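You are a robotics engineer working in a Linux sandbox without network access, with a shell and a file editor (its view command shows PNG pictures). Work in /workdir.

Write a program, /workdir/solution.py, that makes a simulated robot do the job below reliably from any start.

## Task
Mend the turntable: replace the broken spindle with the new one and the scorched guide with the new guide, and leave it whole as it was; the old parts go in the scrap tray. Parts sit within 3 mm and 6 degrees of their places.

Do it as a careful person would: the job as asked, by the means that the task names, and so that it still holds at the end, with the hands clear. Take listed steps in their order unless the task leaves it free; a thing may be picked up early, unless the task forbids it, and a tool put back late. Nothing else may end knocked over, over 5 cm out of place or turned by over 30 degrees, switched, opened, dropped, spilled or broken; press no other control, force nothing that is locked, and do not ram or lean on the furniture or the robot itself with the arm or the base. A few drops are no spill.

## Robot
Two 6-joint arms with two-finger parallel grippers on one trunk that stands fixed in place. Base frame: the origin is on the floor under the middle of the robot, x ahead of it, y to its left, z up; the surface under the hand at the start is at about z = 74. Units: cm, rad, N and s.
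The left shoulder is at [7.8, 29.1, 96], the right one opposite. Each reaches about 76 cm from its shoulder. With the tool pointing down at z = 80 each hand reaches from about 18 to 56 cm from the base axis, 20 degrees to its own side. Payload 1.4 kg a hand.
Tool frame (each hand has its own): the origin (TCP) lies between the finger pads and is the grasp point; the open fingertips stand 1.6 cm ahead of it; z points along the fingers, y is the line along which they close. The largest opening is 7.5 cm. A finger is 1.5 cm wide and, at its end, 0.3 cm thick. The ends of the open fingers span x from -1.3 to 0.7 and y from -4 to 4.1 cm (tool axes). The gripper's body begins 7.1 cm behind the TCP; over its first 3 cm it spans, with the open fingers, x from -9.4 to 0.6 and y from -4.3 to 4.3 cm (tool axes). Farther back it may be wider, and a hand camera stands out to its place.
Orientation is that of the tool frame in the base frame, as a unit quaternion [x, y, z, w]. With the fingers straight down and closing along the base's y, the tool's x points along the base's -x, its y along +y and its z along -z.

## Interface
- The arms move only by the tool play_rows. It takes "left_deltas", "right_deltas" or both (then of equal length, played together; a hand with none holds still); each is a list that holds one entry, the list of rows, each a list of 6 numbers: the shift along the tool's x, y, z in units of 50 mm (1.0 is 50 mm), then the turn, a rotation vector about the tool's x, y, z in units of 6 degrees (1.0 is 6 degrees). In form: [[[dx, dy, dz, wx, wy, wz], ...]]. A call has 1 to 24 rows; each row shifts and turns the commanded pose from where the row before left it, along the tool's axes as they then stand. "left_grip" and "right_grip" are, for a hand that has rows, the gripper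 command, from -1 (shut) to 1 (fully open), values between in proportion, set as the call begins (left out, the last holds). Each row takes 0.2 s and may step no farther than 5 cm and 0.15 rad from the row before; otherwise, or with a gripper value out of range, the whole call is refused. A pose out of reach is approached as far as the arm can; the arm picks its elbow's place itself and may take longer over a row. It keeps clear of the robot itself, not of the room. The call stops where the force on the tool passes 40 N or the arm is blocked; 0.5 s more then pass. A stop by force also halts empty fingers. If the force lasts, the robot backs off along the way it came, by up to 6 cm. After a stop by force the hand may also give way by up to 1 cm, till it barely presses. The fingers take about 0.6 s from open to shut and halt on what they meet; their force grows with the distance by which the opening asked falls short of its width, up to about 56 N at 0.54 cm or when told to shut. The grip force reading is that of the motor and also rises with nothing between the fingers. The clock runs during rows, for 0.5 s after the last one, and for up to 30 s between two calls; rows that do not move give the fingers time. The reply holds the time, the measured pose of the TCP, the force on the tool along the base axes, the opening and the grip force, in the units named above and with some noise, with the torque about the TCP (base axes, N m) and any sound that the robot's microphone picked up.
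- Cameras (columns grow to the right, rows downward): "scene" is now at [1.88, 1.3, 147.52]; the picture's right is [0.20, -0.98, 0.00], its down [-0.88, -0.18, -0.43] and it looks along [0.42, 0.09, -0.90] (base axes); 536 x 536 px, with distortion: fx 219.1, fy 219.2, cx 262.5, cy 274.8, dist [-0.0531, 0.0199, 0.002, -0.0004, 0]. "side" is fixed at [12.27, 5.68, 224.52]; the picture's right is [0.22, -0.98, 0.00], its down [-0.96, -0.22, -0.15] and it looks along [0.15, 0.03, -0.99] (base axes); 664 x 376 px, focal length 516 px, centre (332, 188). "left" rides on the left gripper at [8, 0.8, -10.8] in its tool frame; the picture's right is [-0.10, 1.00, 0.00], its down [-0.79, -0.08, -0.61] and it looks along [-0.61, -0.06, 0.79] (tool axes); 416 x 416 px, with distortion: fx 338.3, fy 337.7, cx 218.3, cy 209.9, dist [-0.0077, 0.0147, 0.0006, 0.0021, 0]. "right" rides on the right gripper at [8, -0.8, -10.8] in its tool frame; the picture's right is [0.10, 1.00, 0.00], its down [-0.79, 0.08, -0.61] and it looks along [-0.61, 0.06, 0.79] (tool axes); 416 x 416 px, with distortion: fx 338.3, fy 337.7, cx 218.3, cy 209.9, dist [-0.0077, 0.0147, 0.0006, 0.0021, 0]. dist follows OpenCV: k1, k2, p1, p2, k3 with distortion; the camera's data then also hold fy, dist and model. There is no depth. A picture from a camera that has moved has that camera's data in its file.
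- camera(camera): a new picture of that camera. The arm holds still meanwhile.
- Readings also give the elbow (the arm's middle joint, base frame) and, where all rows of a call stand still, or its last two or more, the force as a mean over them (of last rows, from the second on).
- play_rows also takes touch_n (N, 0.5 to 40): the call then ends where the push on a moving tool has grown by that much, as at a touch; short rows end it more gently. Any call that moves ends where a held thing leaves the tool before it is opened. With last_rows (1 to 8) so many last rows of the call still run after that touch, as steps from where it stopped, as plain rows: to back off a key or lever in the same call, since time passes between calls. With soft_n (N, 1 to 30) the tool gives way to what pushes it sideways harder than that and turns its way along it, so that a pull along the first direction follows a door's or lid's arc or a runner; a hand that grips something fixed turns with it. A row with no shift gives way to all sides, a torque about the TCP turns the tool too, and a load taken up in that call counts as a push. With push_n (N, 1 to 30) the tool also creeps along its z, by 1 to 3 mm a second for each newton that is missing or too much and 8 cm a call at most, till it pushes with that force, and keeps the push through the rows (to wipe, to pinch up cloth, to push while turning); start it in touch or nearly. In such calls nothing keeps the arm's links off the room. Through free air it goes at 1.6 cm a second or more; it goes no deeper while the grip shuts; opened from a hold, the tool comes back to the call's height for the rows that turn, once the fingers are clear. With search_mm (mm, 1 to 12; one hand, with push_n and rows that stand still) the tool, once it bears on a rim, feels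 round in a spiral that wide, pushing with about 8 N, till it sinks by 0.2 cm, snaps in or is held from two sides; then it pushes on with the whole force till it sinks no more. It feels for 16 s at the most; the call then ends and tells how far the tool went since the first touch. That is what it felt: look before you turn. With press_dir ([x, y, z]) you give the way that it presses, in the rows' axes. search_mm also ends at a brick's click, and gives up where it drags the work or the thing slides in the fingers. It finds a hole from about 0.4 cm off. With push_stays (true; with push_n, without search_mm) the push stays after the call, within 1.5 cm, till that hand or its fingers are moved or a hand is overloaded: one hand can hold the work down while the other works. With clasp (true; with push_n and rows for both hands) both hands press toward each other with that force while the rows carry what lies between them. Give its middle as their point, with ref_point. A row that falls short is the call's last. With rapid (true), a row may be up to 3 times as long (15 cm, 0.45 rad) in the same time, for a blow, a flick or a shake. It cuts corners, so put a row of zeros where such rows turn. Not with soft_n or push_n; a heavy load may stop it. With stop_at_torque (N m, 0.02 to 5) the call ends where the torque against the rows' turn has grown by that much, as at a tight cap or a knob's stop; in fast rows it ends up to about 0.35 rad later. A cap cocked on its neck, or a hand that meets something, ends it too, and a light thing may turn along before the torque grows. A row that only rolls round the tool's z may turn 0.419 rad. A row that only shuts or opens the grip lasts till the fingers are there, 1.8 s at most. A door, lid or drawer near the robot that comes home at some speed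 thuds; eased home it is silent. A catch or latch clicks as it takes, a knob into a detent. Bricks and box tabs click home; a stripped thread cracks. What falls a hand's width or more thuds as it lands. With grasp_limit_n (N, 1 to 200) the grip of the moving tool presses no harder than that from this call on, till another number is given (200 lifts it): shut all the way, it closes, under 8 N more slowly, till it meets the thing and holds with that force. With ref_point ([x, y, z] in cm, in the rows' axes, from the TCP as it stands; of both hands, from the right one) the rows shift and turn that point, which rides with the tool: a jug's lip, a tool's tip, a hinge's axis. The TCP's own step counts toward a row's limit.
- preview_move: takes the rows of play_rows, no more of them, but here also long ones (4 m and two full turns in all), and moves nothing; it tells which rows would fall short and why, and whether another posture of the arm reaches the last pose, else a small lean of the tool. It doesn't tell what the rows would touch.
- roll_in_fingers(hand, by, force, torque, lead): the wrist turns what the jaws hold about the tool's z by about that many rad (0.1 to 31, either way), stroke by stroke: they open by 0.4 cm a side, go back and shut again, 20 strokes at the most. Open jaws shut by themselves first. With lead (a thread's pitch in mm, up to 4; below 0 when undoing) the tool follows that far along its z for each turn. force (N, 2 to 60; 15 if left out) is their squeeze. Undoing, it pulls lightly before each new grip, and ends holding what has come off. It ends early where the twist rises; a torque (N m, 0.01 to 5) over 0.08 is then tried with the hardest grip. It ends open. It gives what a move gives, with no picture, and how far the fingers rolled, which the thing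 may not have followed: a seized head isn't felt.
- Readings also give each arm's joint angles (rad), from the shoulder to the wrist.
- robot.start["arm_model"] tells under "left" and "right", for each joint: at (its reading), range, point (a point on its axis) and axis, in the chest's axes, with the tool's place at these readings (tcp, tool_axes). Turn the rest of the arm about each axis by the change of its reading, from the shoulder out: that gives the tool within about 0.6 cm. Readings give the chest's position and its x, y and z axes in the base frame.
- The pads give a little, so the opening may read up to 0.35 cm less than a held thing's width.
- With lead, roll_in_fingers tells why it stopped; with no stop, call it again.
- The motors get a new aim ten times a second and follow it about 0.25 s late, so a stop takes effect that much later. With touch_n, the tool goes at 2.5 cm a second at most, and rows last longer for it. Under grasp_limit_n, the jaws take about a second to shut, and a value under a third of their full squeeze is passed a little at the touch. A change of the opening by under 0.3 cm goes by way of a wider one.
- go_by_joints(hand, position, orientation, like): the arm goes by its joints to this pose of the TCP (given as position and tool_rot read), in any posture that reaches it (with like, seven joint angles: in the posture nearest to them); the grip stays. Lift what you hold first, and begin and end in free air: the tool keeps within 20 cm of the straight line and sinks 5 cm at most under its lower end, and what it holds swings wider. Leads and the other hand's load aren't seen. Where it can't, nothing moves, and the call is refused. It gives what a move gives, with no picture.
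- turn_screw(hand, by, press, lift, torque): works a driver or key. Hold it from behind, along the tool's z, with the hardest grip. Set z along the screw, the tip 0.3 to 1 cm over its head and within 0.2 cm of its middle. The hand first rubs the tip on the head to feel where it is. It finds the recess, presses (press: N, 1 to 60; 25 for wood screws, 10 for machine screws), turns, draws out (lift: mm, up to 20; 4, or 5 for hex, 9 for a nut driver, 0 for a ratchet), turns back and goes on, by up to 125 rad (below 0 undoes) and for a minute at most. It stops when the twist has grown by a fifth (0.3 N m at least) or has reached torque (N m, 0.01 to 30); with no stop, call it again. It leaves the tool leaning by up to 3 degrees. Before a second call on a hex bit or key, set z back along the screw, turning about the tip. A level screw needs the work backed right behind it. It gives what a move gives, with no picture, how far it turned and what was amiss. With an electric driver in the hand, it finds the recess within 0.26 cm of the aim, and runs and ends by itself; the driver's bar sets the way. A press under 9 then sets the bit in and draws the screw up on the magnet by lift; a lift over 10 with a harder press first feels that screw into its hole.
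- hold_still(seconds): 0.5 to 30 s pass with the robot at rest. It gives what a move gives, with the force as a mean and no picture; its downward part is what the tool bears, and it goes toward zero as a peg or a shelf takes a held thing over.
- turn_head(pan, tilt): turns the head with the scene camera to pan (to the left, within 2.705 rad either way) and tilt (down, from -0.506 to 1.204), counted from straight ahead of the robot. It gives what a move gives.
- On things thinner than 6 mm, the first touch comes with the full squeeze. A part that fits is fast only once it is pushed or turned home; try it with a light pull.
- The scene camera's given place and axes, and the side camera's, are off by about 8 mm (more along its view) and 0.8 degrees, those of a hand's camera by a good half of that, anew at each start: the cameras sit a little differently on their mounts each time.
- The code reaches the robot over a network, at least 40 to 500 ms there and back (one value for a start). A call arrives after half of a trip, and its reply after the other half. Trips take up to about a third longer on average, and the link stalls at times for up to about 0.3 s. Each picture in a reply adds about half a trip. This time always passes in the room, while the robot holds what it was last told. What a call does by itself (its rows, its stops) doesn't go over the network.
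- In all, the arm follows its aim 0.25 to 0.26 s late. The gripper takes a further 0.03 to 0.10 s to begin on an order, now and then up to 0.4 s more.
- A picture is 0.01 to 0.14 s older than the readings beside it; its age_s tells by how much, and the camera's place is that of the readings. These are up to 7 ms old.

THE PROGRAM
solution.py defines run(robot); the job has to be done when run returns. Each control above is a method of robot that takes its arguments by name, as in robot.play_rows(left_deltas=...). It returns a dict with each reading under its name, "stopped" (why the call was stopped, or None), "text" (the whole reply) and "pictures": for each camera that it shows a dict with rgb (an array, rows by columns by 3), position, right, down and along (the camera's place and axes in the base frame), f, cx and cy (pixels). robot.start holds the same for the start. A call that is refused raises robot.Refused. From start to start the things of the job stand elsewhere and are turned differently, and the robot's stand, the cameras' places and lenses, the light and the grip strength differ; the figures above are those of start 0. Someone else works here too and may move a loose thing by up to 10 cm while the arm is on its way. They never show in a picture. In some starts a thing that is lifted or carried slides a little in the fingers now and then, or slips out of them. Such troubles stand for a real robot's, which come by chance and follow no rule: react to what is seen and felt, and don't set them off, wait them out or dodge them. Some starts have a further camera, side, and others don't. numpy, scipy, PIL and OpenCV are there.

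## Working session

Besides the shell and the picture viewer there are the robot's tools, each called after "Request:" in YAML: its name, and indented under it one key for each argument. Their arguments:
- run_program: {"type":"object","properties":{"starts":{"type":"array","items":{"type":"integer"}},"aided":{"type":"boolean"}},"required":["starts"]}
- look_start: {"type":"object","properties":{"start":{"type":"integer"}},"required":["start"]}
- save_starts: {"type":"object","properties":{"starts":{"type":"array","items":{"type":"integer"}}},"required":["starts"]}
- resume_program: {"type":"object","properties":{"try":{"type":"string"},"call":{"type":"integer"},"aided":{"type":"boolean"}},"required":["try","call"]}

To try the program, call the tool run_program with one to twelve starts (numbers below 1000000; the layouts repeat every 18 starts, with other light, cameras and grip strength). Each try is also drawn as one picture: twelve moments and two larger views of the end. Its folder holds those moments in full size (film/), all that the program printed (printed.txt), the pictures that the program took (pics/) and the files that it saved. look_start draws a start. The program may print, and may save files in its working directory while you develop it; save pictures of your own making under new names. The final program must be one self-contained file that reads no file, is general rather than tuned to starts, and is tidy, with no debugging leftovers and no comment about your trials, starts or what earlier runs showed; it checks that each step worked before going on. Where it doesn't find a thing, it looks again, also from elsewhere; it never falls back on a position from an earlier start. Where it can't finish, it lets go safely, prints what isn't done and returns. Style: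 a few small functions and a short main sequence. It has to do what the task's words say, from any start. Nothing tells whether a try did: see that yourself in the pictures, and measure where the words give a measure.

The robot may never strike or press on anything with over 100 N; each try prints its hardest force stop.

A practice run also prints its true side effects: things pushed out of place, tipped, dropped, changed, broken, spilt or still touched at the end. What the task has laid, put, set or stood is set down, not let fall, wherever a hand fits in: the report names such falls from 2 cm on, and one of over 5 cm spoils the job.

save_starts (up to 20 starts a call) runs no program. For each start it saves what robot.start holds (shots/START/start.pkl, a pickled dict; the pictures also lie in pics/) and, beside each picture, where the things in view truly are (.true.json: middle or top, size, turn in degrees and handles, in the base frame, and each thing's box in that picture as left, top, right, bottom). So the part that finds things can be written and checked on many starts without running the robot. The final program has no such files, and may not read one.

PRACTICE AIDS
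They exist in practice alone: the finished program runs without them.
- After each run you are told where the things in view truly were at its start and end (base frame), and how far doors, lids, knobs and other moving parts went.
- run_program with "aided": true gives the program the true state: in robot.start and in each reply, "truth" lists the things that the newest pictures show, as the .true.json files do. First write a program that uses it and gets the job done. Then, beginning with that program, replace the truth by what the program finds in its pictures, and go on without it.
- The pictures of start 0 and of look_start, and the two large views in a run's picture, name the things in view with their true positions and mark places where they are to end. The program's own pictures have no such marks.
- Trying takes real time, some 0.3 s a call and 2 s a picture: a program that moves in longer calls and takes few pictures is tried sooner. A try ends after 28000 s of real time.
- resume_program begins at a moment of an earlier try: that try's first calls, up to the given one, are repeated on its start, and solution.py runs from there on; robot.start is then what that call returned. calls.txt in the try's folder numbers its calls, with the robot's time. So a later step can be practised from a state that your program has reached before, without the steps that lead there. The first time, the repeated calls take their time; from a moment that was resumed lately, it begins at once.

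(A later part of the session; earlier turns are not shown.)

```bash
cd /workdir && wc -l src/* && cat mk.py && cat src/0_head.py src/a_geometry.py src/b_fit.py
```

```text
   17 src/0_head.py
   84 src/a_geometry.py
  223 src/b_fit.py
  101 src/c_shapes.py
   61 src/d_kinematics.py
  109 src/e_belief.py
  197 src/f_arm.py
  145 src/g_bench.py
  238 src/h_things.py
  183 src/i_find.py
  268 src/j_handle.py
  197 src/k_main.py
 1823 total
import sys,glob,pickle,zlib,base64
script=sys.argv[1];out=''.join(open(f).read() for f in sorted(glob.glob('/workdir/src/*.py')))
if script!='final':
    if len(sys.argv)>2:
        out+='CALL0=%s\n'%sys.argv[3]
        f=glob.glob('/workdir/runs/%s*/snaps.pkl'%sys.argv[2])
        if f: out+='SNAP=%r\n'%base64.b64encode(zlib.compress(pickle.load(open(sorted(f)[0],'rb'))[int(sys.argv[3])]))
    out+=''.join(open('/workdir/dev/%s.py'%n).read() for n in ['rec']+script.split('+'))
open('/workdir/solution.py','w').write(out);compile(out,'solution.py','exec')
"""Mends the turntable: platter off, old spindle and guide into the scrap tray, new ones in, platter back.

Things are found by fitting their outlines to the pictures of the hands' cameras. One Kalman filter keeps their
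poses together with the errors of the arms' readings. Every step is checked by sight and repeated if need be.
"""
import re
from collections import namedtuple
from contextlib import suppress
from functools import lru_cache, partial
from itertools import chain, compress, cycle, islice, product, starmap

import cv2
import numpy as np
from scipy.spatial.distance import cdist
from scipy.spatial.transform import Rotation


# ---------------------------------------------------------------- poses (cm, rad)

UP = np.array([0.0, 0.0, 1.0])
FINGERS_DOWN = np.diag([-1.0, 1.0, -1.0, 1.0])
inv = np.linalg.inv
norm = np.linalg.norm
rad = np.radians


def shift(*xyz):
    pose = np.eye(4)
    pose[:3, 3] = np.hstack(xyz)
    return pose


def up(height):
    return shift(0, 0, height)


def turn(axis, angle):
    return from_twist(np.r_[0, 0, 0, np.eye(3)["xyz".index(axis)] * angle])


def from_twist(twist):
    """The pose of a shift (first three numbers) and a rotation vector (last three)."""
    pose = shift(twist[:3])
    pose[:3, :3] = cv2.Rodrigues(np.array(twist[3:], float))[0]
    return pose


def to_twist(pose):
    return np.r_[pose[:3, 3], Rotation.from_matrix(pose[:3, :3]).as_rotvec()]


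def apply(pose, points):
    return np.asarray(points, float) @ pose[:3, :3].T + pose[:3, 3]


def between(start, end, share):
    return start @ from_twist(to_twist(inv(start) @ end) * share)


def near(pose, other, cm, degrees):
    error = to_twist(inv(pose) @ other)
    return norm(error[:3]) < cm and norm(error[3:]) < rad(degrees)


def spins(pose, *degrees):
    """The pose turned about the vertical by each angle of a range."""
    return [shift(pose[:3, 3]) @ turn("z", rad(angle)) @ shift(-pose[:3, 3]) @ pose for angle in range(*degrees)]


def adjoint(pose):
    """Maps a small twist in the pose's own frame to the frame in which the pose is given."""
    rotation = pose[:3, :3]
    return np.block([[rotation, np.cross(pose[:3, 3], rotation.T).T], [np.zeros((3, 3)), rotation]])


def spread(cm, degrees):
    """Covariance of a twist; each argument is one standard deviation or one for each axis."""
    return np.diag(np.r_[np.ones(3) * cm, np.ones(3) * rad(degrees)] ** 2)


def wrap(angle, period=2 * np.pi):
    return (angle + period / 2) % period - period / 2


def heading(vector):
    return np.arctan2(vector[1], vector[0])


def tilt(pose):
    return np.arccos(np.clip(pose[2, 2], -1, 1))


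def yaw(pose):
    return np.arctan2(pose[1, 0] - pose[0, 1], pose[0, 0] + pose[1, 1])


def circle(radius, z, count=72, start=0.0, end=2 * np.pi):
    angles = np.linspace(start, end, count + 1)
    return np.c_[radius * np.cos(angles), radius * np.sin(angles), np.full(count + 1, z)]


# ---------------------------------------------------------------- pictures and outline fitting

BRIGHT, PALE, RED, WARM, COLD, DARK, ANY = range(7)
EDGE_NOISE = 1.5
Outline = namedtuple("Outline", "points tangents channels")
Fit = namedtuple("Fit", "pose covariance information share count")


def outline(corners, channel, step=0.5):
    """Edge samples along a path whose left side, as the camera sees it, is higher in the channel."""
    corners = np.array(corners, float)
    sides = np.diff(corners, axis=0)
    lengths = norm(sides, axis=1)
    counts = np.maximum(1, np.round(lengths / step).astype(int))
    which = np.repeat(np.arange(len(sides)), counts)
    shares = (np.cumsum(counts)[which] - np.arange(len(which)) - 0.5) / counts[which]
    return Outline(corners[which] + shares[:, None] * sides[which], sides[which] / lengths[which, None],
                   np.full(len(which), channel))


def joined(*outlines):
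    return Outline(*map(np.concatenate, zip(*outlines)))


def only(edges, keep):
    return Outline(*(field[keep] for field in edges))


def sample(image, pixels):
    if not pixels.size:
        return np.zeros(pixels.shape[:2] + image.shape[2:], np.float32)
    return cv2.remap(image, pixels.astype(np.float32), None, cv2.INTER_LINEAR, borderMode=cv2.BORDER_REPLICATE)


def strength(difference):
    """A difference of colours counts whichever way it goes."""
    return norm(difference, axis=2) if difference.ndim == 3 else difference


def silhouette(eye, pieces, channel, step, hiding=()):
    """The outline of convex pieces as seen from the eye, but for what other pieces hide or touch."""
    ahead = -eye / norm(eye)
    right = np.cross(ahead, np.eye(3)[np.abs(ahead).argmin()])
    axes = np.array([right, np.cross(ahead, right)]).T / norm(right)

    def flat(points):
        return (points - eye) @ axes / np.maximum((points - eye) @ ahead, 0.5)[:, None]

    scale = 190 / np.abs(flat(np.concatenate([*pieces, *hiding]))).max()
    filled, outlines = np.zeros((400, 400), np.uint8), []
    for piece in [*pieces, *hiding]:
        corners = np.round(16 * (200 + scale * flat(piece))).astype(np.int32)
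        hull = cv2.convexHull(corners, clockwise=True, returnPoints=False)[:, 0]
        cv2.fillConvexPoly(filled, corners[hull], 1, shift=4)
        outlines.append(outline(piece[np.r_[hull, hull[0]]], channel, step))
    edges = joined(*outlines[:len(pieces)])
    along = flat(edges.points + 0.01 * edges.tangents) - flat(edges.points)
    outward = np.c_[-along[:, 1], along[:, 0]] / (norm(along, axis=1, keepdims=True) + 1e-12)
    columns, rows = np.round(200 + scale * flat(edges.points) + 3 * outward).astype(int).T
    return only(edges, filled[rows, columns] == 0)


class Picture:
    """One camera picture, with the camera's pose and a mask of what the hand leaves free."""

    def __init__(self, shot, camera=None):
        self.camera = camera
        self.rgb = np.asarray(shot["rgb"], np.float32)
        self.focal = np.array([shot["f"], shot.get("fy", shot["f"])])
        self.centre = np.array([shot["cx"], shot["cy"]])
        self.distortion = np.array(shot.get("dist", np.zeros(5)), float)
        self.pose = shift(shot["position"])
        self.pose[:3, :3] = Rotation.from_matrix(np.c_[shot["right"], shot["down"], shot["along"]]).as_matrix()
        self.free = np.zeros(self.rgb.shape[:2], np.float32)
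        self.free[3:-3, 3:-3] = 1
        smooth = cv2.GaussianBlur(self.rgb, (0, 0), 0.7) / 128
        red, green, blue = cv2.split(smooth)
        warmth = (red - blue) / (red + blue + 0.1)
        self.channels = {BRIGHT: smooth.mean(2), PALE: blue, DARK: -red, ANY: 0.6 * smooth,
                         RED: np.log((red + 0.1) / (green + 0.1)), WARM: warmth, COLD: -1.2 * warmth}

    def pixels(self, points):
        """Where points given in the camera's frame appear."""
        depth = np.maximum(points[..., 2], 0.5)
        x, y = np.clip(points[..., 0] / depth, -3, 3), np.clip(points[..., 1] / depth, -3, 3)
        k1, k2, p1, p2, k3 = self.distortion
        r2 = np.minimum(x * x + y * y, 3.5)
        gain = 1 + r2 * (k1 + r2 * (k2 + r2 * k3))
        u = x * gain + 2 * p1 * x * y + p2 * (r2 + 2 * x * x)
        v = y * gain + 2 * p2 * x * y + p1 * (r2 + 2 * y * y)
        return np.stack([u, v], -1) * self.focal + self.centre

    def locate(self, points):
        """Where points of the room appear."""
        return self.pixels(apply(inv(self.camera.pose), points))

    def trace(self, pose, edges):
        """Pixels and normals of an outline whose pose is given in the camera's frame."""
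        pixels = self.pixels(apply(pose, edges.points))
        along = self.pixels(apply(pose, edges.points + 0.05 * edges.tangents)) - pixels
        along /= norm(along, axis=1, keepdims=True) + 1e-9
        return pixels, np.c_[along[:, 1], -along[:, 0]]

    def motion(self, pose, edges, basis):
        """Pixel motion of each edge sample for each twist of the basis."""
        pixels = self.pixels(apply(pose, edges.points))
        moved = [self.pixels(apply(pose @ from_twist(1e-3 * twist), edges.points)) for twist in basis.T]
        return (np.stack(moved, -1) - pixels[..., None]) / 1e-3

    def contrast(self, edges, pixels, normals, width):
        """Rise across the edges; pixels holds one row of places for each edge sample."""
        rise = np.zeros(pixels.shape[:2], np.float32)
        for channel in np.unique(edges.channels):
            rows = edges.channels == channel
            image, step = self.channels[channel], width * normals[rows, None]
            rise[rows] = strength(sample(image, pixels[rows] + step) - sample(image, pixels[rows] - step))
        return rise


def search_outline(picture, pose, basis, edges, free, clear):
    """Coarse search: draws twists from the prior and keeps narrowing them to those that match best."""
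    pixels, normals = picture.trace(pose, edges)
    keep = np.flatnonzero((np.abs(pixels - picture.centre) < 1.25 * picture.centre).all(1))
    if len(keep) < 8:
        return np.zeros(6)
    keep = keep[::1 + len(keep) // 160]
    edges, pixels, normals = only(edges, keep), pixels[keep], normals[keep]
    motion = picture.motion(pose, edges, basis)
    sizes, ways = np.linalg.eigh(np.einsum("nik,nil->kl", motion, motion) / len(keep))
    sizes = np.sqrt(np.maximum(sizes, 1e-9))
    random = np.random.default_rng(0)
    tries = random.normal(size=(1500, 6)) * 1.2
    for width in np.geomspace(np.clip(sizes.max() / 3, 2, 9), 1.5, 5):
        places = pixels[:, None] + (motion @ tries.T).transpose(0, 2, 1)
        match = np.tanh(picture.contrast(edges, places, normals, width) / (3 * clear))
        seen = sample(free, places)
        score = (match * seen + 0.35 * (1 - seen)).mean(0) - 0.002 * (tries ** 2).sum(1)
        best = tries[np.argsort(-score)[:30]]
        jitter = random.normal(size=(900, 6)) * np.minimum(0.5, 0.6 * width / sizes) @ ways.T
        tries = np.r_[best, np.repeat(best, 30, 0) + jitter]
    return best[0]


def match_edges(picture, edges, pixels, normals, reach, free, clear):
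    """For each edge sample: the distance to the likeliest edge within reach, whether it is seen and found."""
    offsets = np.arange(-reach, reach + 0.1, 0.5)
    places = pixels[:, None] + offsets[:, None] * normals[:, None]
    along = np.c_[-normals[:, 1], normals[:, 0]][:, None]
    rise = np.mean([picture.contrast(edges, places + k * along, normals, 1.0) for k in (-1.5, 0, 1.5)], 0)
    before, here, after = rise[:, :-2], rise[:, 1:-1], rise[:, 2:]
    peaks = (here > before) & (here >= after) & (here > clear) & (sample(free, places)[:, 1:-1] > 0.5)
    score = peaks * np.sqrt(np.abs(here)) * np.exp(-(offsets[1:-1] / reach) ** 2)
    best = np.arange(len(pixels)), score.argmax(1)
    bend = np.minimum(before[best] - 2 * here[best] + after[best], -1e-9)
    distance = offsets[1:-1][best[1]] + np.clip(0.25 * (before[best] - after[best]) / bend, -0.5, 0.5)
    seen = sample(free, pixels[None])[0] > 0.5
    return distance, seen, seen & peaks[best]


def fit_outline(picture, pose, covariance, shape, free, clear=0.04):
    """Refines a pose (camera frame) of a shape, which gives its outline for a place of the eye."""
    values, vectors = np.linalg.eigh(covariance)
    basis = vectors * np.sqrt(np.maximum(values, 1e-12))
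    state = search_outline(picture, pose, basis, shape(inv(pose)[:3, 3]), free, clear)
    for reach in (6, 4, 3, 2.5, 2, 2):
        now = pose @ from_twist(basis @ state)
        edges = shape(inv(now)[:3, 3])
        pixels, normals = picture.trace(now, edges)
        distance, seen, found = match_edges(picture, edges, pixels, normals, reach, free, clear)
        slopes = np.einsum("ni,nik->nk", normals, picture.motion(now, edges, basis))
        step = np.zeros(6)
        for _ in range(4):
            weights = found / (1 + ((distance - slopes @ step) / (0.35 * reach)) ** 2) / EDGE_NOISE ** 2
            information = (slopes.T * weights) @ slopes
            step = np.linalg.solve(information + np.eye(6), (slopes.T * weights) @ distance - state)
        state = state + step
    good = found & (np.abs(distance - slopes @ step) < 1.2)
    return Fit(pose @ from_twist(basis @ state), basis @ inv(information + np.eye(6)) @ basis.T,
               inv(basis).T @ information @ inv(basis), good.sum() / max(seen.sum(), 1), int(good.sum()))


def level_grid(centre, reach, cell):
    """Points of a level square; rows run along x and columns along y."""
    steps = np.arange(-round(reach / cell), round(reach / cell) + 1) * cell
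    return centre + np.stack(np.meshgrid(steps, steps, 0, indexing="ij"), -1)[:, :, 0]


def likely_poses(picture, free, shape, rests, centre, reach, cell):
    """Slides the outline of each resting pose over a level plane; gives the poses that match best."""
    eye = picture.camera.pose[:3, 3]
    rests = [shift(centre[:2], 0) @ rest for rest in rests]
    outlines = [shape(apply(inv(rest), eye)) for rest in rests]
    margin = int((max(norm(edges.points, axis=1).max() for edges in outlines) + 3) / cell)
    grid = level_grid(centre, reach + margin * cell, cell)
    pixels, size = picture.locate(grid), len(grid) - 2 * margin
    seen = cv2.erode(sample(free, pixels), np.ones((3, 3)))

    @lru_cache(None)
    def response(channel, way):
        image = cv2.GaussianBlur(sample(picture.channels[channel], pixels), (0, 0), 0.6)
        rise = np.cos(way) * cv2.Sobel(image, -1, 0, 1) + np.sin(way) * cv2.Sobel(image, -1, 1, 0)
        return np.tanh(strength(rise) / 0.6).astype(np.float32) * seen + 0.25 * (1 - seen)

    def on_plane(points):
        return (eye + (points - eye) * (centre[2] - eye[2]) / (points[:, 2:] - eye[2]) - centre)[:, :2] / cell

    scores = np.zeros((len(rests), size, size), np.float32)
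    for score, rest, edges in zip(scores, rests, outlines):
        places = on_plane(apply(rest, edges.points))
        along = on_plane(apply(rest, edges.points + 0.05 * edges.tangents)) - places
        ways = np.round(heading(along.T) / rad(15) + 6) % 24 * rad(15)
        for (i, j), channel, way in zip(np.clip(np.round(places) + margin, 0, 2 * margin).astype(int),
                                        edges.channels, ways):
            score += response(channel, way)[i:i + size, j:j + size]
        score /= len(places)
    poses = []
    for _ in range(4):
        k, i, j = np.unravel_index(scores.argmax(), scores.shape)
        poses.append(shift(grid[i + margin, j + margin] - centre) @ rests[k])
        scores[max(k - 2, 0):k + 3, max(i - 5, 0):i + 6, max(j - 5, 0):j + 6] = -1
    return poses
```

```bash
cd /workdir && cat src/c_shapes.py src/d_kinematics.py src/e_belief.py
```

```text
# ---------------------------------------------------------------- shapes

TABLE_Z = 74.0
FINGER_OUTLINE = np.array([[0.69, 2.16, -4.7], [0.69, 0.75, -1.32], [0.68, 0.27, 1.39], [0.66, 0.01, 1.38],
                           [-0.39, 0.0, 1.38], [-1.69, 0.01, 0.01], [-3.06, 0.1, -1.54]])
FINGER_HULLS = (np.r_[FINGER_OUTLINE[1:6], [[0.7, 0, -1.3]]],
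                np.array([[0.7, 0.75, -1.3], [0.7, 0, -1.3], [-1.7, 0, 0], [0.7, 2.6, -5.6], [0.7, 2.6, -7.5],
                          [0.7, 0, -7.5], [-6, 0.1, -4.3], [-9, 0.3, -7.5]]))
PALM_HULL = np.array([[x, y, z] for x in (-9.4, 1.0) for y in (-9, 9) for z in (-6.3, -10)])


def finger_outline(opening):
    path = FINGER_OUTLINE + [0, opening / 2, 0]
    return joined(outline(path[::-1], BRIGHT, 0.12), outline(path * [1, -1, 1], BRIGHT, 0.12))


def prism(points, depth):
    return np.r_[points, points - depth * UP]


def three(piece):
    return [apply(turn("z", rad(angle)), piece) for angle in (0, 120, 240)]


def blank(mask, picture, points, margin=3):
    """Clears the part of the mask that the hull of the points (camera frame) covers."""
    hull = cv2.convexHull(np.round(picture.pixels(points)).astype(np.int32))
    cv2.fillConvexPoly(mask, hull, 0)
    cv2.polylines(mask, [hull], True, 0, 2 * margin + 1)


def blank_hand(mask, picture, tool, opening, margin=3):
    blank(mask, picture, apply(tool, PALM_HULL), margin)
    blank_fingers(mask, picture, tool, opening, margin)


def blank_fingers(mask, picture, tool, opening, margin):
    for hull in FINGER_HULLS:
        for side in (1, -1):
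            blank(mask, picture, apply(tool, (hull + [0, opening / 2, 0]) * [1, side, 1]), margin)


# ---------------------------------------------------------------- solids

Solid = namedtuple("Solid", "middle half rounding")


def box(x, y, z):
    return Solid(np.mean([x, y, z], 1), np.ptp([x, y, z], 1) / 2, 0.0)


def cylinder(radius, z):
    return box((0, 0), (0, 0), z)._replace(rounding=radius)


def distances(solids, points):
    """From each point to the nearest of the solids."""
    middles, halves, roundings = map(np.array, zip(*solids))
    x, y, z = (np.abs(points[:, None] - middles) - halves).transpose(2, 0, 1)
    level = np.hypot(np.maximum(x, 0), np.maximum(y, 0)) + np.minimum(np.maximum(x, y), 0) - roundings
    return (np.hypot(np.maximum(level, 0), np.maximum(z, 0)) + np.minimum(np.maximum(level, z), 0)).min(1)


def corners(solid):
    ways = circle(1, 0, 24, 0.1, 0.1 + 2 * np.pi)
    return prism(solid.middle + np.sign(ways + UP) * solid.half + solid.rounding * ways, 2 * solid.half[2])


def balls(points, radius):
    return np.c_[points, np.full(len(points), radius)]


def placed(pose, some_balls):
    return np.c_[apply(pose, some_balls[:, :3]), some_balls[:, 3]]


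def clearance(some_balls, other_balls):
    return (cdist(some_balls[:, :3], other_balls[:, :3]) - some_balls[:, 3:] - other_balls[:, 3]).min()


def in_sight(eye, points, some_balls):
    """How many of the points no ball hides from the eye."""
    rays, centres = points - eye, some_balls[:, :3] - eye
    shares = np.clip(rays @ centres.T / (rays ** 2).sum(1, keepdims=True), 0, 1)
    return (norm(centres - shares[..., None] * rays[:, None], axis=2) > some_balls[:, 3]).all(1).sum()


def hand_balls(opening):
    finger = FINGER_BALLS + [0, opening / 2, 0, 0]
    return np.r_[finger, finger * [1, -1, 1, 1], BODY_BALLS]


FINGER_EDGES = np.array([[[0.6, 0.15, 1.25, 0.15], [0.5, 0.4, -1.3, 0.4], [0, 1.5, -7, 1.5]],
                         [[-0.35, 0.15, 1.25, 0.15], [-2.7, 0.3, -1.4, 0.3], [-8, 0.5, -7, 0.8]]])
FINGER_BALLS = np.linspace(FINGER_EDGES[:, :-1], FINGER_EDGES[:, 1:], 6).reshape(-1, 4)
BODY_BALLS = np.r_[balls([[x, y, -9.5] for x in (-7.5, -4.4, -1.3) for y in (-4.5, -1.5, 1.5, 4.5)], 2.6),
                   balls([[-4.4, 0, z] for z in (-14, -17, -20)], 4.2), [[3, 0, -12.5, 1.5], [8.8, 0, -11.8, 2.8]]]
LINK_RADIUS = 5.0
ROBOT_SOLIDS = (box((-20, 15.5), (-45, 45), (79, 92.5)), box((-20, 13), (-40, 40), (90, 160)))


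# ---------------------------------------------------------------- arm kinematics

SHOULDERS = {"left": np.array([6.0, 30.0, 96.0]), "right": np.array([6.0, -30.0, 96.0])}
JOINT_AXES = "zyyyxz"
LINKS = np.array([[2, 0, 0], [0, 0, 26.4], [-6, 0, 24.5], [0, 0, 7.4], [0, 0, 0], [4.4, 0, 16.63]])
LINK_WEIGHTS = np.array([0.0, 14.0, 10.0, 6.0, 3.0, 7.0])
JOINT_RANGES = np.array([[-2.5, -1.53, 0.6, -1.535, -1.53, -2.055], [2.5, 2.05, 3.05, 1.535, 1.53, 2.055]])


def joint_frames(angles):
    """The frames of the six joints and of the tool, seen from the shoulder."""
    frames = [np.eye(4)]
    for axis, angle, link in zip(JOINT_AXES, angles, LINKS):
        frames[-1] = frames[-1] @ turn(axis, angle)
        frames.append(frames[-1] @ shift(link))
    return np.array(frames)


def joint_angles(tool):
    """Joint angles for a tool pose seen from the shoulder; past its reach the arm comes out stretched."""
    wrist = apply(tool, -LINKS[5])
    swing = heading(wrist)
    x, y, z = (turn("z", -swing) @ tool)[:3, :3].T
    pitch = np.arctan2(z[0], z[2]) % (2 * np.pi)
    up = np.array([-np.cos(pitch), 0, np.sin(pitch)])
    out = norm(wrist[:2]) - LINKS[0, 0] - LINKS[3, 2] * np.sin(pitch)
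    high = wrist[2] - LINKS[3, 2] * np.cos(pitch)
    upper, lower, span = norm(LINKS[1]), norm(LINKS[2]), np.hypot(out, high)
    cosines = np.array([upper ** 2 + span ** 2 - lower ** 2, span ** 2 - upper ** 2 - lower ** 2])
    lift, bend = np.arccos(np.clip(cosines / (2 * upper * np.array([span, lower])), -1, 1))
    shoulder, elbow = np.arctan2(out, high) - lift, bend - np.arctan2(LINKS[2, 0], LINKS[2, 2])
    return np.array([swing, shoulder, elbow, pitch - shoulder - elbow, -np.arcsin(np.clip(z[1], -1, 1)),
                     np.arctan2(y @ up, -x @ up)])


def joint_room(angles):
    return min((angles - JOINT_RANGES[0]).min(), (JOINT_RANGES[1] - angles).min())


def within_range(angles):
    """Where the elbow cannot stretch so far, shoulder and wrist make up for it."""
    lack = max(JOINT_RANGES[0, 2] - angles[2], 0)
    return np.clip(angles + lack * np.array([0, -0.49, 1, -0.51, 0, 0]), *JOINT_RANGES)


def joint_twists(frames):
    """The twist that each joint gives, as columns, in the frame in which the frames are given."""
    axes = frames[np.arange(6), :3, ["xyz".index(axis) for axis in JOINT_AXES]]
    return np.c_[np.cross(frames[:6, :3, 3], axes), axes].T


def weight_torques(frames, point, weight):
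    """Joint torques (N m) from a weight (N) at a point."""
    return joint_twists(frames).T @ np.r_[-UP, np.cross(point, -UP)] * weight / 100


def own_torques(frames):
    middles = (frames[:-1, :3, 3] + frames[1:, :3, 3]) / 2
    return sum(weight_torques(frames, middles[i], LINK_WEIGHTS[i]) * (np.arange(6) <= i) for i in range(6))


# ---------------------------------------------------------------- what is known, and how well

class Belief:
    """One Kalman filter over the arms' errors and the poses of all things."""

    def __init__(self):
        self.mean, self.covariance = np.zeros(0), np.zeros((0, 0))

    def update(self, slopes, prior, change, posterior):
        gain = self.covariance @ slopes.T @ inv(prior)
        self.mean += gain @ change
        self.covariance -= gain @ (prior - posterior) @ gain.T
        self.covariance = (self.covariance + self.covariance.T) / 2


class Unknown:
    """Six numbers of the belief, which may stand for the error of a pose."""

    def __init__(self, belief, pose, covariance):
        self.belief, self.index = belief, slice(len(belief.mean), len(belief.mean) + 6)
        belief.mean, belief.covariance = np.pad(belief.mean, (0, 6)), np.pad(belief.covariance, (0, 6))
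        self.reset(pose, covariance)

    def reset(self, pose, covariance):
        self.anchor = pose
        self.loosen(covariance, keep=0.0)

    def loosen(self, covariance, keep=1.0):
        self.belief.mean[self.index] *= keep
        self.belief.covariance[self.index] *= keep
        self.belief.covariance[:, self.index] *= keep
        self.belief.covariance[self.index, self.index] += covariance

    @property
    def value(self):
        return self.belief.mean[self.index]

    @property
    def local(self):
        return self.anchor @ from_twist(self.value)

    def columns(self, block):
        slopes = np.zeros((6, len(self.belief.mean)))
        slopes[:, self.index] = block
        return slopes


class Thing(Unknown):
    """A thing that rests in the room or rides in the hand of its holder."""
    solids, balls, share, clear = (), np.zeros((0, 4)), 0.6, False

    def __init__(self, belief, name):
        super().__init__(belief, np.eye(4), spread(0, 0))
        self.name, self.holder, self.known = name, None, False

    def put(self, pose, covariance, holder=None):
        self.holder, self.known = holder, True
        self.reset(inv(holder.pose) @ pose if holder else pose, covariance)

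    def shapes(self):
        """Functions that give the outline for a place of the eye, to be tried in turn."""
        return (self.shape,)

    def stances(self):
        """Lists of the poses in which it may rest on a surface, to be tried in turn."""
        return (self.rests,)

    def orient(self, picture):
        """Settles how the thing is turned where its outline leaves that open."""
        return True

    def spin(self, angle):
        """Turns the thing's frame about its axis and keeps what is known of its place."""
        change, belief = adjoint(turn("z", -angle)), self.belief
        self.anchor = self.anchor @ turn("z", angle)
        belief.mean[self.index] = change @ self.value
        belief.covariance[self.index] = change @ belief.covariance[self.index]
        belief.covariance[:, self.index] = belief.covariance[:, self.index] @ change.T

    @property
    def pose(self):
        return self.holder.pose @ self.local if self.holder else self.local

    @property
    def point(self):
        return self.pose[:3, 3]

    def slopes(self):
        return self.columns(adjoint(self.pose)) + (self.holder.slopes() if self.holder else 0)


def measure(picture, thing, shape, free):
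    """Fits an outline near where the thing is believed to be; gives the fit and the filter's update."""
    slopes = adjoint(inv(thing.pose)) @ (thing.slopes() - picture.camera.slopes())
    prior = slopes @ thing.belief.covariance @ slopes.T + spread(0.02, 0.1)
    expected = inv(picture.camera.pose) @ thing.pose
    fit = fit_outline(picture, expected, prior, shape, free)
    return fit, (slopes, prior, to_twist(inv(expected) @ fit.pose), fit.covariance)


def observe(picture, thing, shape, free):
    """Takes the picture into the belief if it shows the thing about where it should be."""
    fit, (slopes, prior, change, posterior) = measure(picture, thing, shape, free)
    seen = fit.share > thing.share and fit.count > 20 and change @ inv(prior) @ change < 35
    if seen:
        thing.belief.update(slopes, prior, change, posterior)
    return seen
```

```bash
cd /workdir && cat src/f_arm.py src/g_bench.py
```

```text
# ---------------------------------------------------------------- one arm

STIFFNESS = np.array([80.0, 80.0, 80.0, 11.0, 10.0, 10.0])
FRICTION = np.array([3.6, 4.5, 3.6, 9.5, 10.0, 9.5]) / 1000
UNREAD_SAG = rad([0.0, 0.04, 0.0, 0.34, 0.6, 0.6])
PLAY = rad([0.1, 0.0, 0.0, 0.0, 0.0, 0.1])
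FULL_OPENING = 7.5
NO_LOAD = (np.zeros(3), 0.0)
STILL = [[0.0] * 6] * 2


def sweep(start, goal, step):
    """Tool poses seen from the shoulder: round the shoulder, tipping no more than start and goal differ."""
    first, last = joint_angles(start), joint_angles(goal)
    swing = wrap(heading(goal[:3, 3]) - heading(start[:3, 3]))
    spin = last[0] - first[0] - last[5] + first[5]
    spin += wrap(yaw(goal @ inv(start)) - spin)
    unswung, unspun = apply(turn("z", -swing), goal[:3, 3]), turn("z", -spin) @ goal
    count = int(np.ceil(max(norm(goal[:3, 3] - start[:3, 3]), 28 * np.abs(last - first).max(), 1e-6) / step))
    poses = []
    for share in np.arange(1, count + 1) / count:
        poses.append(turn("z", share * spin) @ between(start, unspun, share))
        poses[-1][:3, 3] = apply(turn("z", share * swing), start[:3, 3] + share * (unswung - start[:3, 3]))
    return poses


def chord(start, goal, bow):
    """A sweep along the straight line, bowed ahead by so much."""
    poses = sweep(start, goal, 9.0)
    for share, pose in zip(np.linspace(0, 1, len(poses) + 1)[1:], poses):
        pose[:3, 3] = start[:3, 3] + share * (goal[:3, 3] - start[:3, 3]) + [bow * np.sin(np.pi * share), 0, 0]
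    return poses


def rows_between(start, goal, pace=1.0):
    twist = to_twist(inv(start) @ goal)
    count = int(np.ceil(max(norm(twist[:3]) / 4.8, norm(twist[3:]) / 0.145, 1e-6) / pace))
    moves = Rotation.from_rotvec(-np.outer(np.arange(count) / count, twist[3:])).apply(twist[:3])
    return [(np.r_[move / 5, twist[3:] / rad(6)] / count).round(6).tolist() for move in moves]


class Arm:
    """Moves the tool to true poses: it allows for the joints' friction, sag and false readings."""

    def __init__(self, robot, belief, side):
        self.robot, self.side = robot, side
        self.outward = np.sign(SHOULDERS[side][1])
        lean = np.r_[0, 0, -0.15, rad([-0.38 * self.outward, -0.83, 0])]
        self.shoulder = Unknown(belief, shift(SHOULDERS[side]) @ from_twist(lean), spread([0.5, 0.4, 0.3], 0.3))
        self.offsets = Unknown(belief, np.eye(4), np.diag(rad([0.7, 0.9, 0.7, 1.8, 1.5, 2.8]) ** 2))
        self.offsets.value[:] = rad([0, 0.55, 0.15, 0, 0, 0])
        self.stray = Unknown(belief, np.eye(4), spread(0.1, 0.2))
        self.slack, self.trim, self.load, self.last_sound = np.zeros(6), np.zeros(6), NO_LOAD, (0.0, "")
        self.read(robot.start)
        self.command, self.stopped = joint_frames(self.angles)[-1], False
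        self.mount = inv(shift(SHOULDERS[side]) @ self.command) @ Picture(robot.start["pictures"][side]).pose
        self.camera = Thing(belief, "camera")
        self.camera.put(self.pose @ self.mount, spread([0.28, 0.28, 0.55], 0.45), self)
        self.fingers = Thing(belief, "fingers")
        self.fingers.put(self.pose, spread(0.01, 0.05), self)

    def read(self, reply):
        self.posture, self.opening = list(reply[self.side + "_joint angles"]), reply[self.side + "_grip_width"]
        self.squeeze = reply[self.side + "_gripper_force"]
        swing, lift, _, elbow, pitch, bend, roll = self.posture
        self.angles = np.array([swing, lift, elbow, pitch, bend - np.pi / 2, roll])
        self.angles[[0, 4, 5]] *= -self.outward

    def note(self, reply):
        before = self.angles
        self.read(reply)
        for sound in re.findall("snap|pop", str(reply.get("heard"))):
            self.last_sound = (reply["t"], sound)
        keep = np.exp(-norm(self.angles - before) / 0.8)
        self.stray.loosen((1 - keep ** 2) * spread(0.1, 0.2), keep)
        self.slack = np.clip(self.slack + before - self.angles, -PLAY, PLAY)

    def torques(self, angles):
        """Joint torques from the arm's own weight and from its load."""
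        frames = joint_frames(angles)
        return own_torques(frames), weight_torques(frames, apply(frames[-1], self.load[0]), self.load[1])

    def unread(self, angles):
        return self.offsets.value + self.slack + UNREAD_SAG * sum(self.torques(angles))

    @property
    def frames(self):
        return self.shoulder.local @ joint_frames(self.angles + self.unread(self.angles))

    @property
    def pose(self):
        return self.frames[-1] @ self.stray.local

    def slopes(self):
        return (self.shoulder.columns(adjoint(self.shoulder.local)) + self.stray.columns(adjoint(self.pose))
                + self.offsets.columns(joint_twists(self.frames)))

    def from_shoulder(self, pose):
        return inv(self.shoulder.local) @ pose @ inv(self.stray.local)

    def in_room(self, tool):
        return self.shoulder.local @ tool @ self.stray.local

    def path(self, stations, step):
        """The poses that the tool passes on its way through the stations."""
        tools = [self.from_shoulder(pose) for pose in stations]
        return [self.in_room(tool) for start, goal in zip(tools, tools[1:]) for tool in sweep(start, goal, step)]

    def room(self, pose):
        """How far the joints stay from their limits at this pose."""
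        return joint_room(joint_angles(self.from_shoulder(pose)) - self.offsets.value)

    def swung(self, pose, height):
        """The pose as the shoulder's lifting joint alone would bring it to this height."""
        joint = self.frames[1]
        for _ in range(2):
            rise = np.cross(joint[:3, 1], pose[:3, 3] - joint[:3, 3])[2]
            pose = joint @ turn("y", (height - pose[2, 3]) / rise) @ inv(joint) @ pose
        return pose

    def nudged(self, pose, point):
        """The pose as the three large joints alone would bring it to a point near by."""
        twists = adjoint(inv(pose)) @ joint_twists(self.frames)[:, :3]
        return pose @ from_twist(twists @ np.linalg.solve(twists[:3], apply(inv(pose), point)))

    def call(self, rows, **options):
        try:
            reply = self.robot.play_rows(**{self.side + "_deltas": [rows]}, **options)
        except self.robot.Refused:
            return False
        self.note(reply)
        return not reply["stopped"] and "out of reach" not in reply["text"]

    def play(self, rows, **options):
        """Plays rows; tells whether they all ran to their end."""
        if all(self.call(rows[first:first + 24], **options) for first in range(0, len(rows), 24)):
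            return True
        self.call(STILL)
        if self.opening < 0.1 or not self.load[1]:
            self.load, self.trim = NO_LOAD, np.zeros(6)
        self.command, self.stopped = joint_frames(self.holding_aim(self.angles))[-1], True
        return False

    def restate(self):
        """A stop leaves the robot's commanded pose known only roughly; this sets it anew."""
        with suppress(self.robot.Refused):
            reply = self.robot.go_by_joints(
                hand=self.side, position=(self.command[:3, 3] + SHOULDERS[self.side]).tolist(),
                orientation=Rotation.from_matrix(self.command[:3, :3]).as_quat().tolist(), like=self.posture)
            self.note(reply)
            self.stopped = bool(reply["stopped"])

    def holding_aim(self, angles):
        own, load = self.torques(angles)
        return angles + self.trim - (load + 0.03 * own) / STIFFNESS

    def move(self, *goals, step=2.5, press=None, **options):
        """Goes through the goals; with press (N) it ends bearing down on whatever it meets."""
        if self.stopped:
            self.restate()
        aims, before, lead = [], self.angles, np.zeros(6)
        for tool in map(self.from_shoulder, self.path([self.pose, *goals], step)):
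            angles = joint_angles(tool)
            angles = angles - self.unread(angles)
            lead, before = np.clip(lead + (angles - before) / 0.003, -1, 1), angles
            rest = self.holding_aim(angles)
            aims.append(rest + lead * (FRICTION + PLAY + 0.15 * np.abs(sum(self.torques(angles))) / STIFFNESS))
        if press is None:
            aims += [aims[-1], aims[-1], rest]
        else:
            push = weight_torques(joint_frames(angles), tool[:3, 3], press) / STIFFNESS
            aims += list(aims[-1] + np.outer(np.linspace(0, 1, 3 + int(abs(press))), push))
        commands = [joint_frames(within_range(aim))[-1] for aim in aims]
        rows = sum(map(rows_between, commands, commands[1:]), rows_between(self.command, commands[0], 0.2))
        self.command = commands[-1]
        done = self.play(rows, **options)
        if done and press is None and joint_room(angles) > 0.03:
            error = np.clip(angles - self.angles, -0.04, 0.04)
            self.trim = np.clip(self.trim + 0.8 * error - 0.55 * np.clip(error, -0.01, 0.01), -0.08, 0.08)
        return done

    def settle(self, goal, cm=0.15, degrees=1.0, tries=4, step=1.0):
        for _ in range(tries):
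            if near(self.pose, goal, cm, degrees):
                return True
            self.move(goal, step=step)
        return False

    def grip(self, opening, force=200):
        self.play(STILL, grasp_limit_n=force, **{self.side + "_grip": 2 * opening / FULL_OPENING - 1})

    def look(self):
        self.play(STILL[:1])
        self.stray.loosen(spread(0.05, 0.05))
        return Picture(self.robot.camera(camera=self.side)["pictures"][self.side], self.camera)


# ---------------------------------------------------------------- moving about the bench

SIGHT = np.array([-0.42, 0.0, 0.9075])


class GiveUp(Exception):
    """The job cannot go on."""


def sight_line(arm, pose, point):
    """Balls from the camera to a point; near that they may be in the way of other things."""
    return np.linspace([*apply(pose, arm.mount[:3, 3]), 0], [*point, -3], 30)


def faces(arm, point, distance):
    """Whether the hand's camera has a good view of the point from where it is."""
    seen = apply(inv(arm.pose), point) - arm.mount[:3, 3]
    return 0.65 * distance < norm(seen) < 1.7 * distance and seen @ SIGHT > 0.99 * norm(seen)


class Bench:
    """Both arms and all things; finds ways and viewpoints that keep clear of them."""

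    def __init__(self, robot):
        self.belief = Belief()
        self.left, self.right = Arm(robot, self.belief, "left"), Arm(robot, self.belief, "right")
        self.things, self.parts = [], []

    def add(self, kind, name):
        self.things.append(kind(self.belief, name))
        return self.things[-1]

    def other(self, arm):
        return self.left if arm is self.right else self.right

    @property
    def snapped(self):
        """A spindle snaps as it goes home on the shaft, and pops as it comes off."""
        return max(self.left.last_sound, self.right.last_sound)[1] != "pop"

    def hand(self, arm):
        """Balls that stand for the hand and what it holds, in the tool's frame."""
        held = [placed(thing.local, thing.balls) for thing in self.things if thing.holder is arm]
        return np.concatenate([hand_balls(arm.opening), *held])

    def arm_balls(self, arm, pose, hand=None):
        """The hand and the arm's links at a pose of the tool."""
        joints = (arm.shoulder.local @ joint_frames(joint_angles(arm.from_shoulder(pose))))[:, :3, 3]
        links = balls(np.linspace(joints[1:3], joints[2:4], 7)[1:].reshape(-1, 3), LINK_RADIUS)
        return np.r_[placed(pose, self.hand(arm) if hand is None else hand), links]

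    def gap(self, arm, some_balls, but=()):
        """The least distance from the balls to anything but this arm and the things named."""
        points, radii, other = some_balls[:, :3], some_balls[:, 3], self.other(arm)
        found = [points[:, 2] - TABLE_Z, np.where(radii < LINK_RADIUS, distances(ROBOT_SOLIDS, points), np.inf)]
        others = [] if other in but else [self.arm_balls(other, other.pose) + [0, 0, 0, 1.5]]
        for thing in self.things:
            if thing.known and not thing.holder and thing not in but:
                if thing.solids:
                    found.append(distances(thing.solids, apply(inv(thing.pose), points)))
                else:
                    others.append(placed(thing.pose, thing.balls))
        return min([(np.min(found, 0) - radii).min()] + [clearance(some_balls, group) for group in others])

    def allows(self, arm, pose, gap, room, hand=None, but=()):
        return arm.room(pose) > room and self.gap(arm, self.arm_balls(arm, pose, hand), but) > gap

    def route(self, arm, start, goal, hand=None, but=()):
        """Stations of a free way to the goal, as low as will do, or None."""
        gap = min(1.5, *(self.gap(arm, self.arm_balls(arm, pose, hand), but) - 0.15 for pose in (start, goal)))
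        room = min(0.03, arm.room(start) - 0.01)
        lowest = min(start[2, 3], goal[2, 3])
        heights = [lowest] + [height for height in (82, 84, 86, 88, 91, 95, 100) if height > lowest]
        for out, height, bow in product((0, 6, 12), heights, (None, 0, -5)):
            first, last = (arm.from_shoulder(self.lifted(arm, pose, height, out)) for pose in (start, goal))
            middle = [last] if bow is None else chord(first, last, bow)
            way = [arm.in_room(tool) for tool in (first, *middle)] + [goal]
            passed = arm.path([start, *way], 1.5)
            if all(self.allows(arm, pose, gap, room, hand, but) for pose in passed[3::6] + passed):
                return way
        return None

    @staticmethod
    def lifted(arm, pose, height, out):
        ahead = np.clip(36 - pose[0, 3], 0, out)
        pose = shift(ahead, 0, max(0, height - pose[2, 3])) @ pose
        swing = turn("z", heading(pose[:3, 3] - SHOULDERS[arm.side]))
        pivot = shift(pose[:3, 3]) @ swing
        leaning = [pivot @ turn("y", -rad(lean)) @ inv(pivot) @ pose for lean in (0, 10, 20, 30)]
        return next((tool for tool in leaning[:1 if arm.load[1] else 4] if arm.room(tool) > 0.08), pose)

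    def travel(self, arm, goal, step=3.0):
        way = self.route(arm, arm.pose, goal)
        return way is not None and arm.move(*way, step=step)

    def viewpoints(self, arm, point, distance, elevation=65, azimuth=0):
        """Tool poses from which the hand's camera sees the point, those nearest to the wish first."""
        ahead = heading(point - SHOULDERS[arm.side])
        wishes = product(range(-120, 121, 15), (-30, -20, -10, 0, 10), (0.7, 0.85, 1, 1.2, 1.45), (0, -25, 25))
        for aside, higher, farther, roll in sorted(wishes, key=lambda w: norm(np.subtract(w, (0, 0, 1, 0))
                                                                              / (45, 12, 0.25, 25))):
            view = (turn("z", ahead + rad(azimuth + aside)) @ turn("y", rad(elevation + higher - 65)) @ FINGERS_DOWN
                    @ from_twist(np.r_[0, 0, 0, SIGHT * rad(roll)]))
            pose = shift(point) @ view @ shift(-arm.mount[:3, 3] - SIGHT * distance * farther)
            if self.allows(arm, pose, 2.0, 0.12) and self.gap(arm, sight_line(arm, pose, point), self.parts) > 0:
                yield pose

    def face(self, arm, point, distance, elevation=65, azimuth=0):
        """Turns the hand's camera toward a point."""
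        poses = self.viewpoints(arm, point, distance, elevation, azimuth)
        return any(self.travel(arm, pose) for pose in islice(poses, 8))

    def park(self, arm):
        pose = shift(32, 42 * arm.outward, 97) @ turn("z", rad(25) * arm.outward) @ FINGERS_DOWN
        return near(arm.pose, pose, 3, 10) or self.travel(arm, pose)

    def look(self, arm):
        """A picture from the hand's camera, with both hands masked out."""
        picture = arm.look()
        if arm.opening > FULL_OPENING - 0.1:
            observe(picture, arm.fingers, lambda eye: finger_outline(arm.opening), picture.free)
        blank_hand(picture.free, picture, inv(arm.camera.local), arm.opening)
        other = self.other(arm)
        tool = inv(arm.camera.pose) @ other.pose
        for x, y, z, radius in placed(inv(arm.camera.pose), self.arm_balls(other, other.pose)):
            if z > 3 and radius > 1.4 and np.hypot(x, y) < 1.5 * z:
                centre = np.round(picture.pixels(np.array([x, y, z]))).astype(int)
                cv2.circle(picture.free, centre.tolist(), int(radius * picture.focal[0] / z), 0, -1)
        if tool[2, 3] > 12:
            blank_fingers(picture.free, picture, tool, other.opening, 5)
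        return picture

    def unhidden(self, picture, thing, level):
        """The part of the picture in which nothing known hides what lies at this level."""
        free = picture.free.copy()
        for other in self.things:
            if other.known and other is not thing and not (other.clear and thing in self.parts):
                hulls = [apply(other.pose, corners(solid)) for solid in other.solids]
                for hull in hulls or [ball[:3] + circle(ball[3], 0, 8) for ball in placed(other.pose, other.balls)]:
                    above = apply(inv(picture.camera.pose), np.maximum(hull, [-np.inf, -np.inf, level]))
                    if hull[:, 2].max() > level + 0.3 and above[:, 2].min() > 1:
                        blank(free, picture, above, 2)
        return free
```

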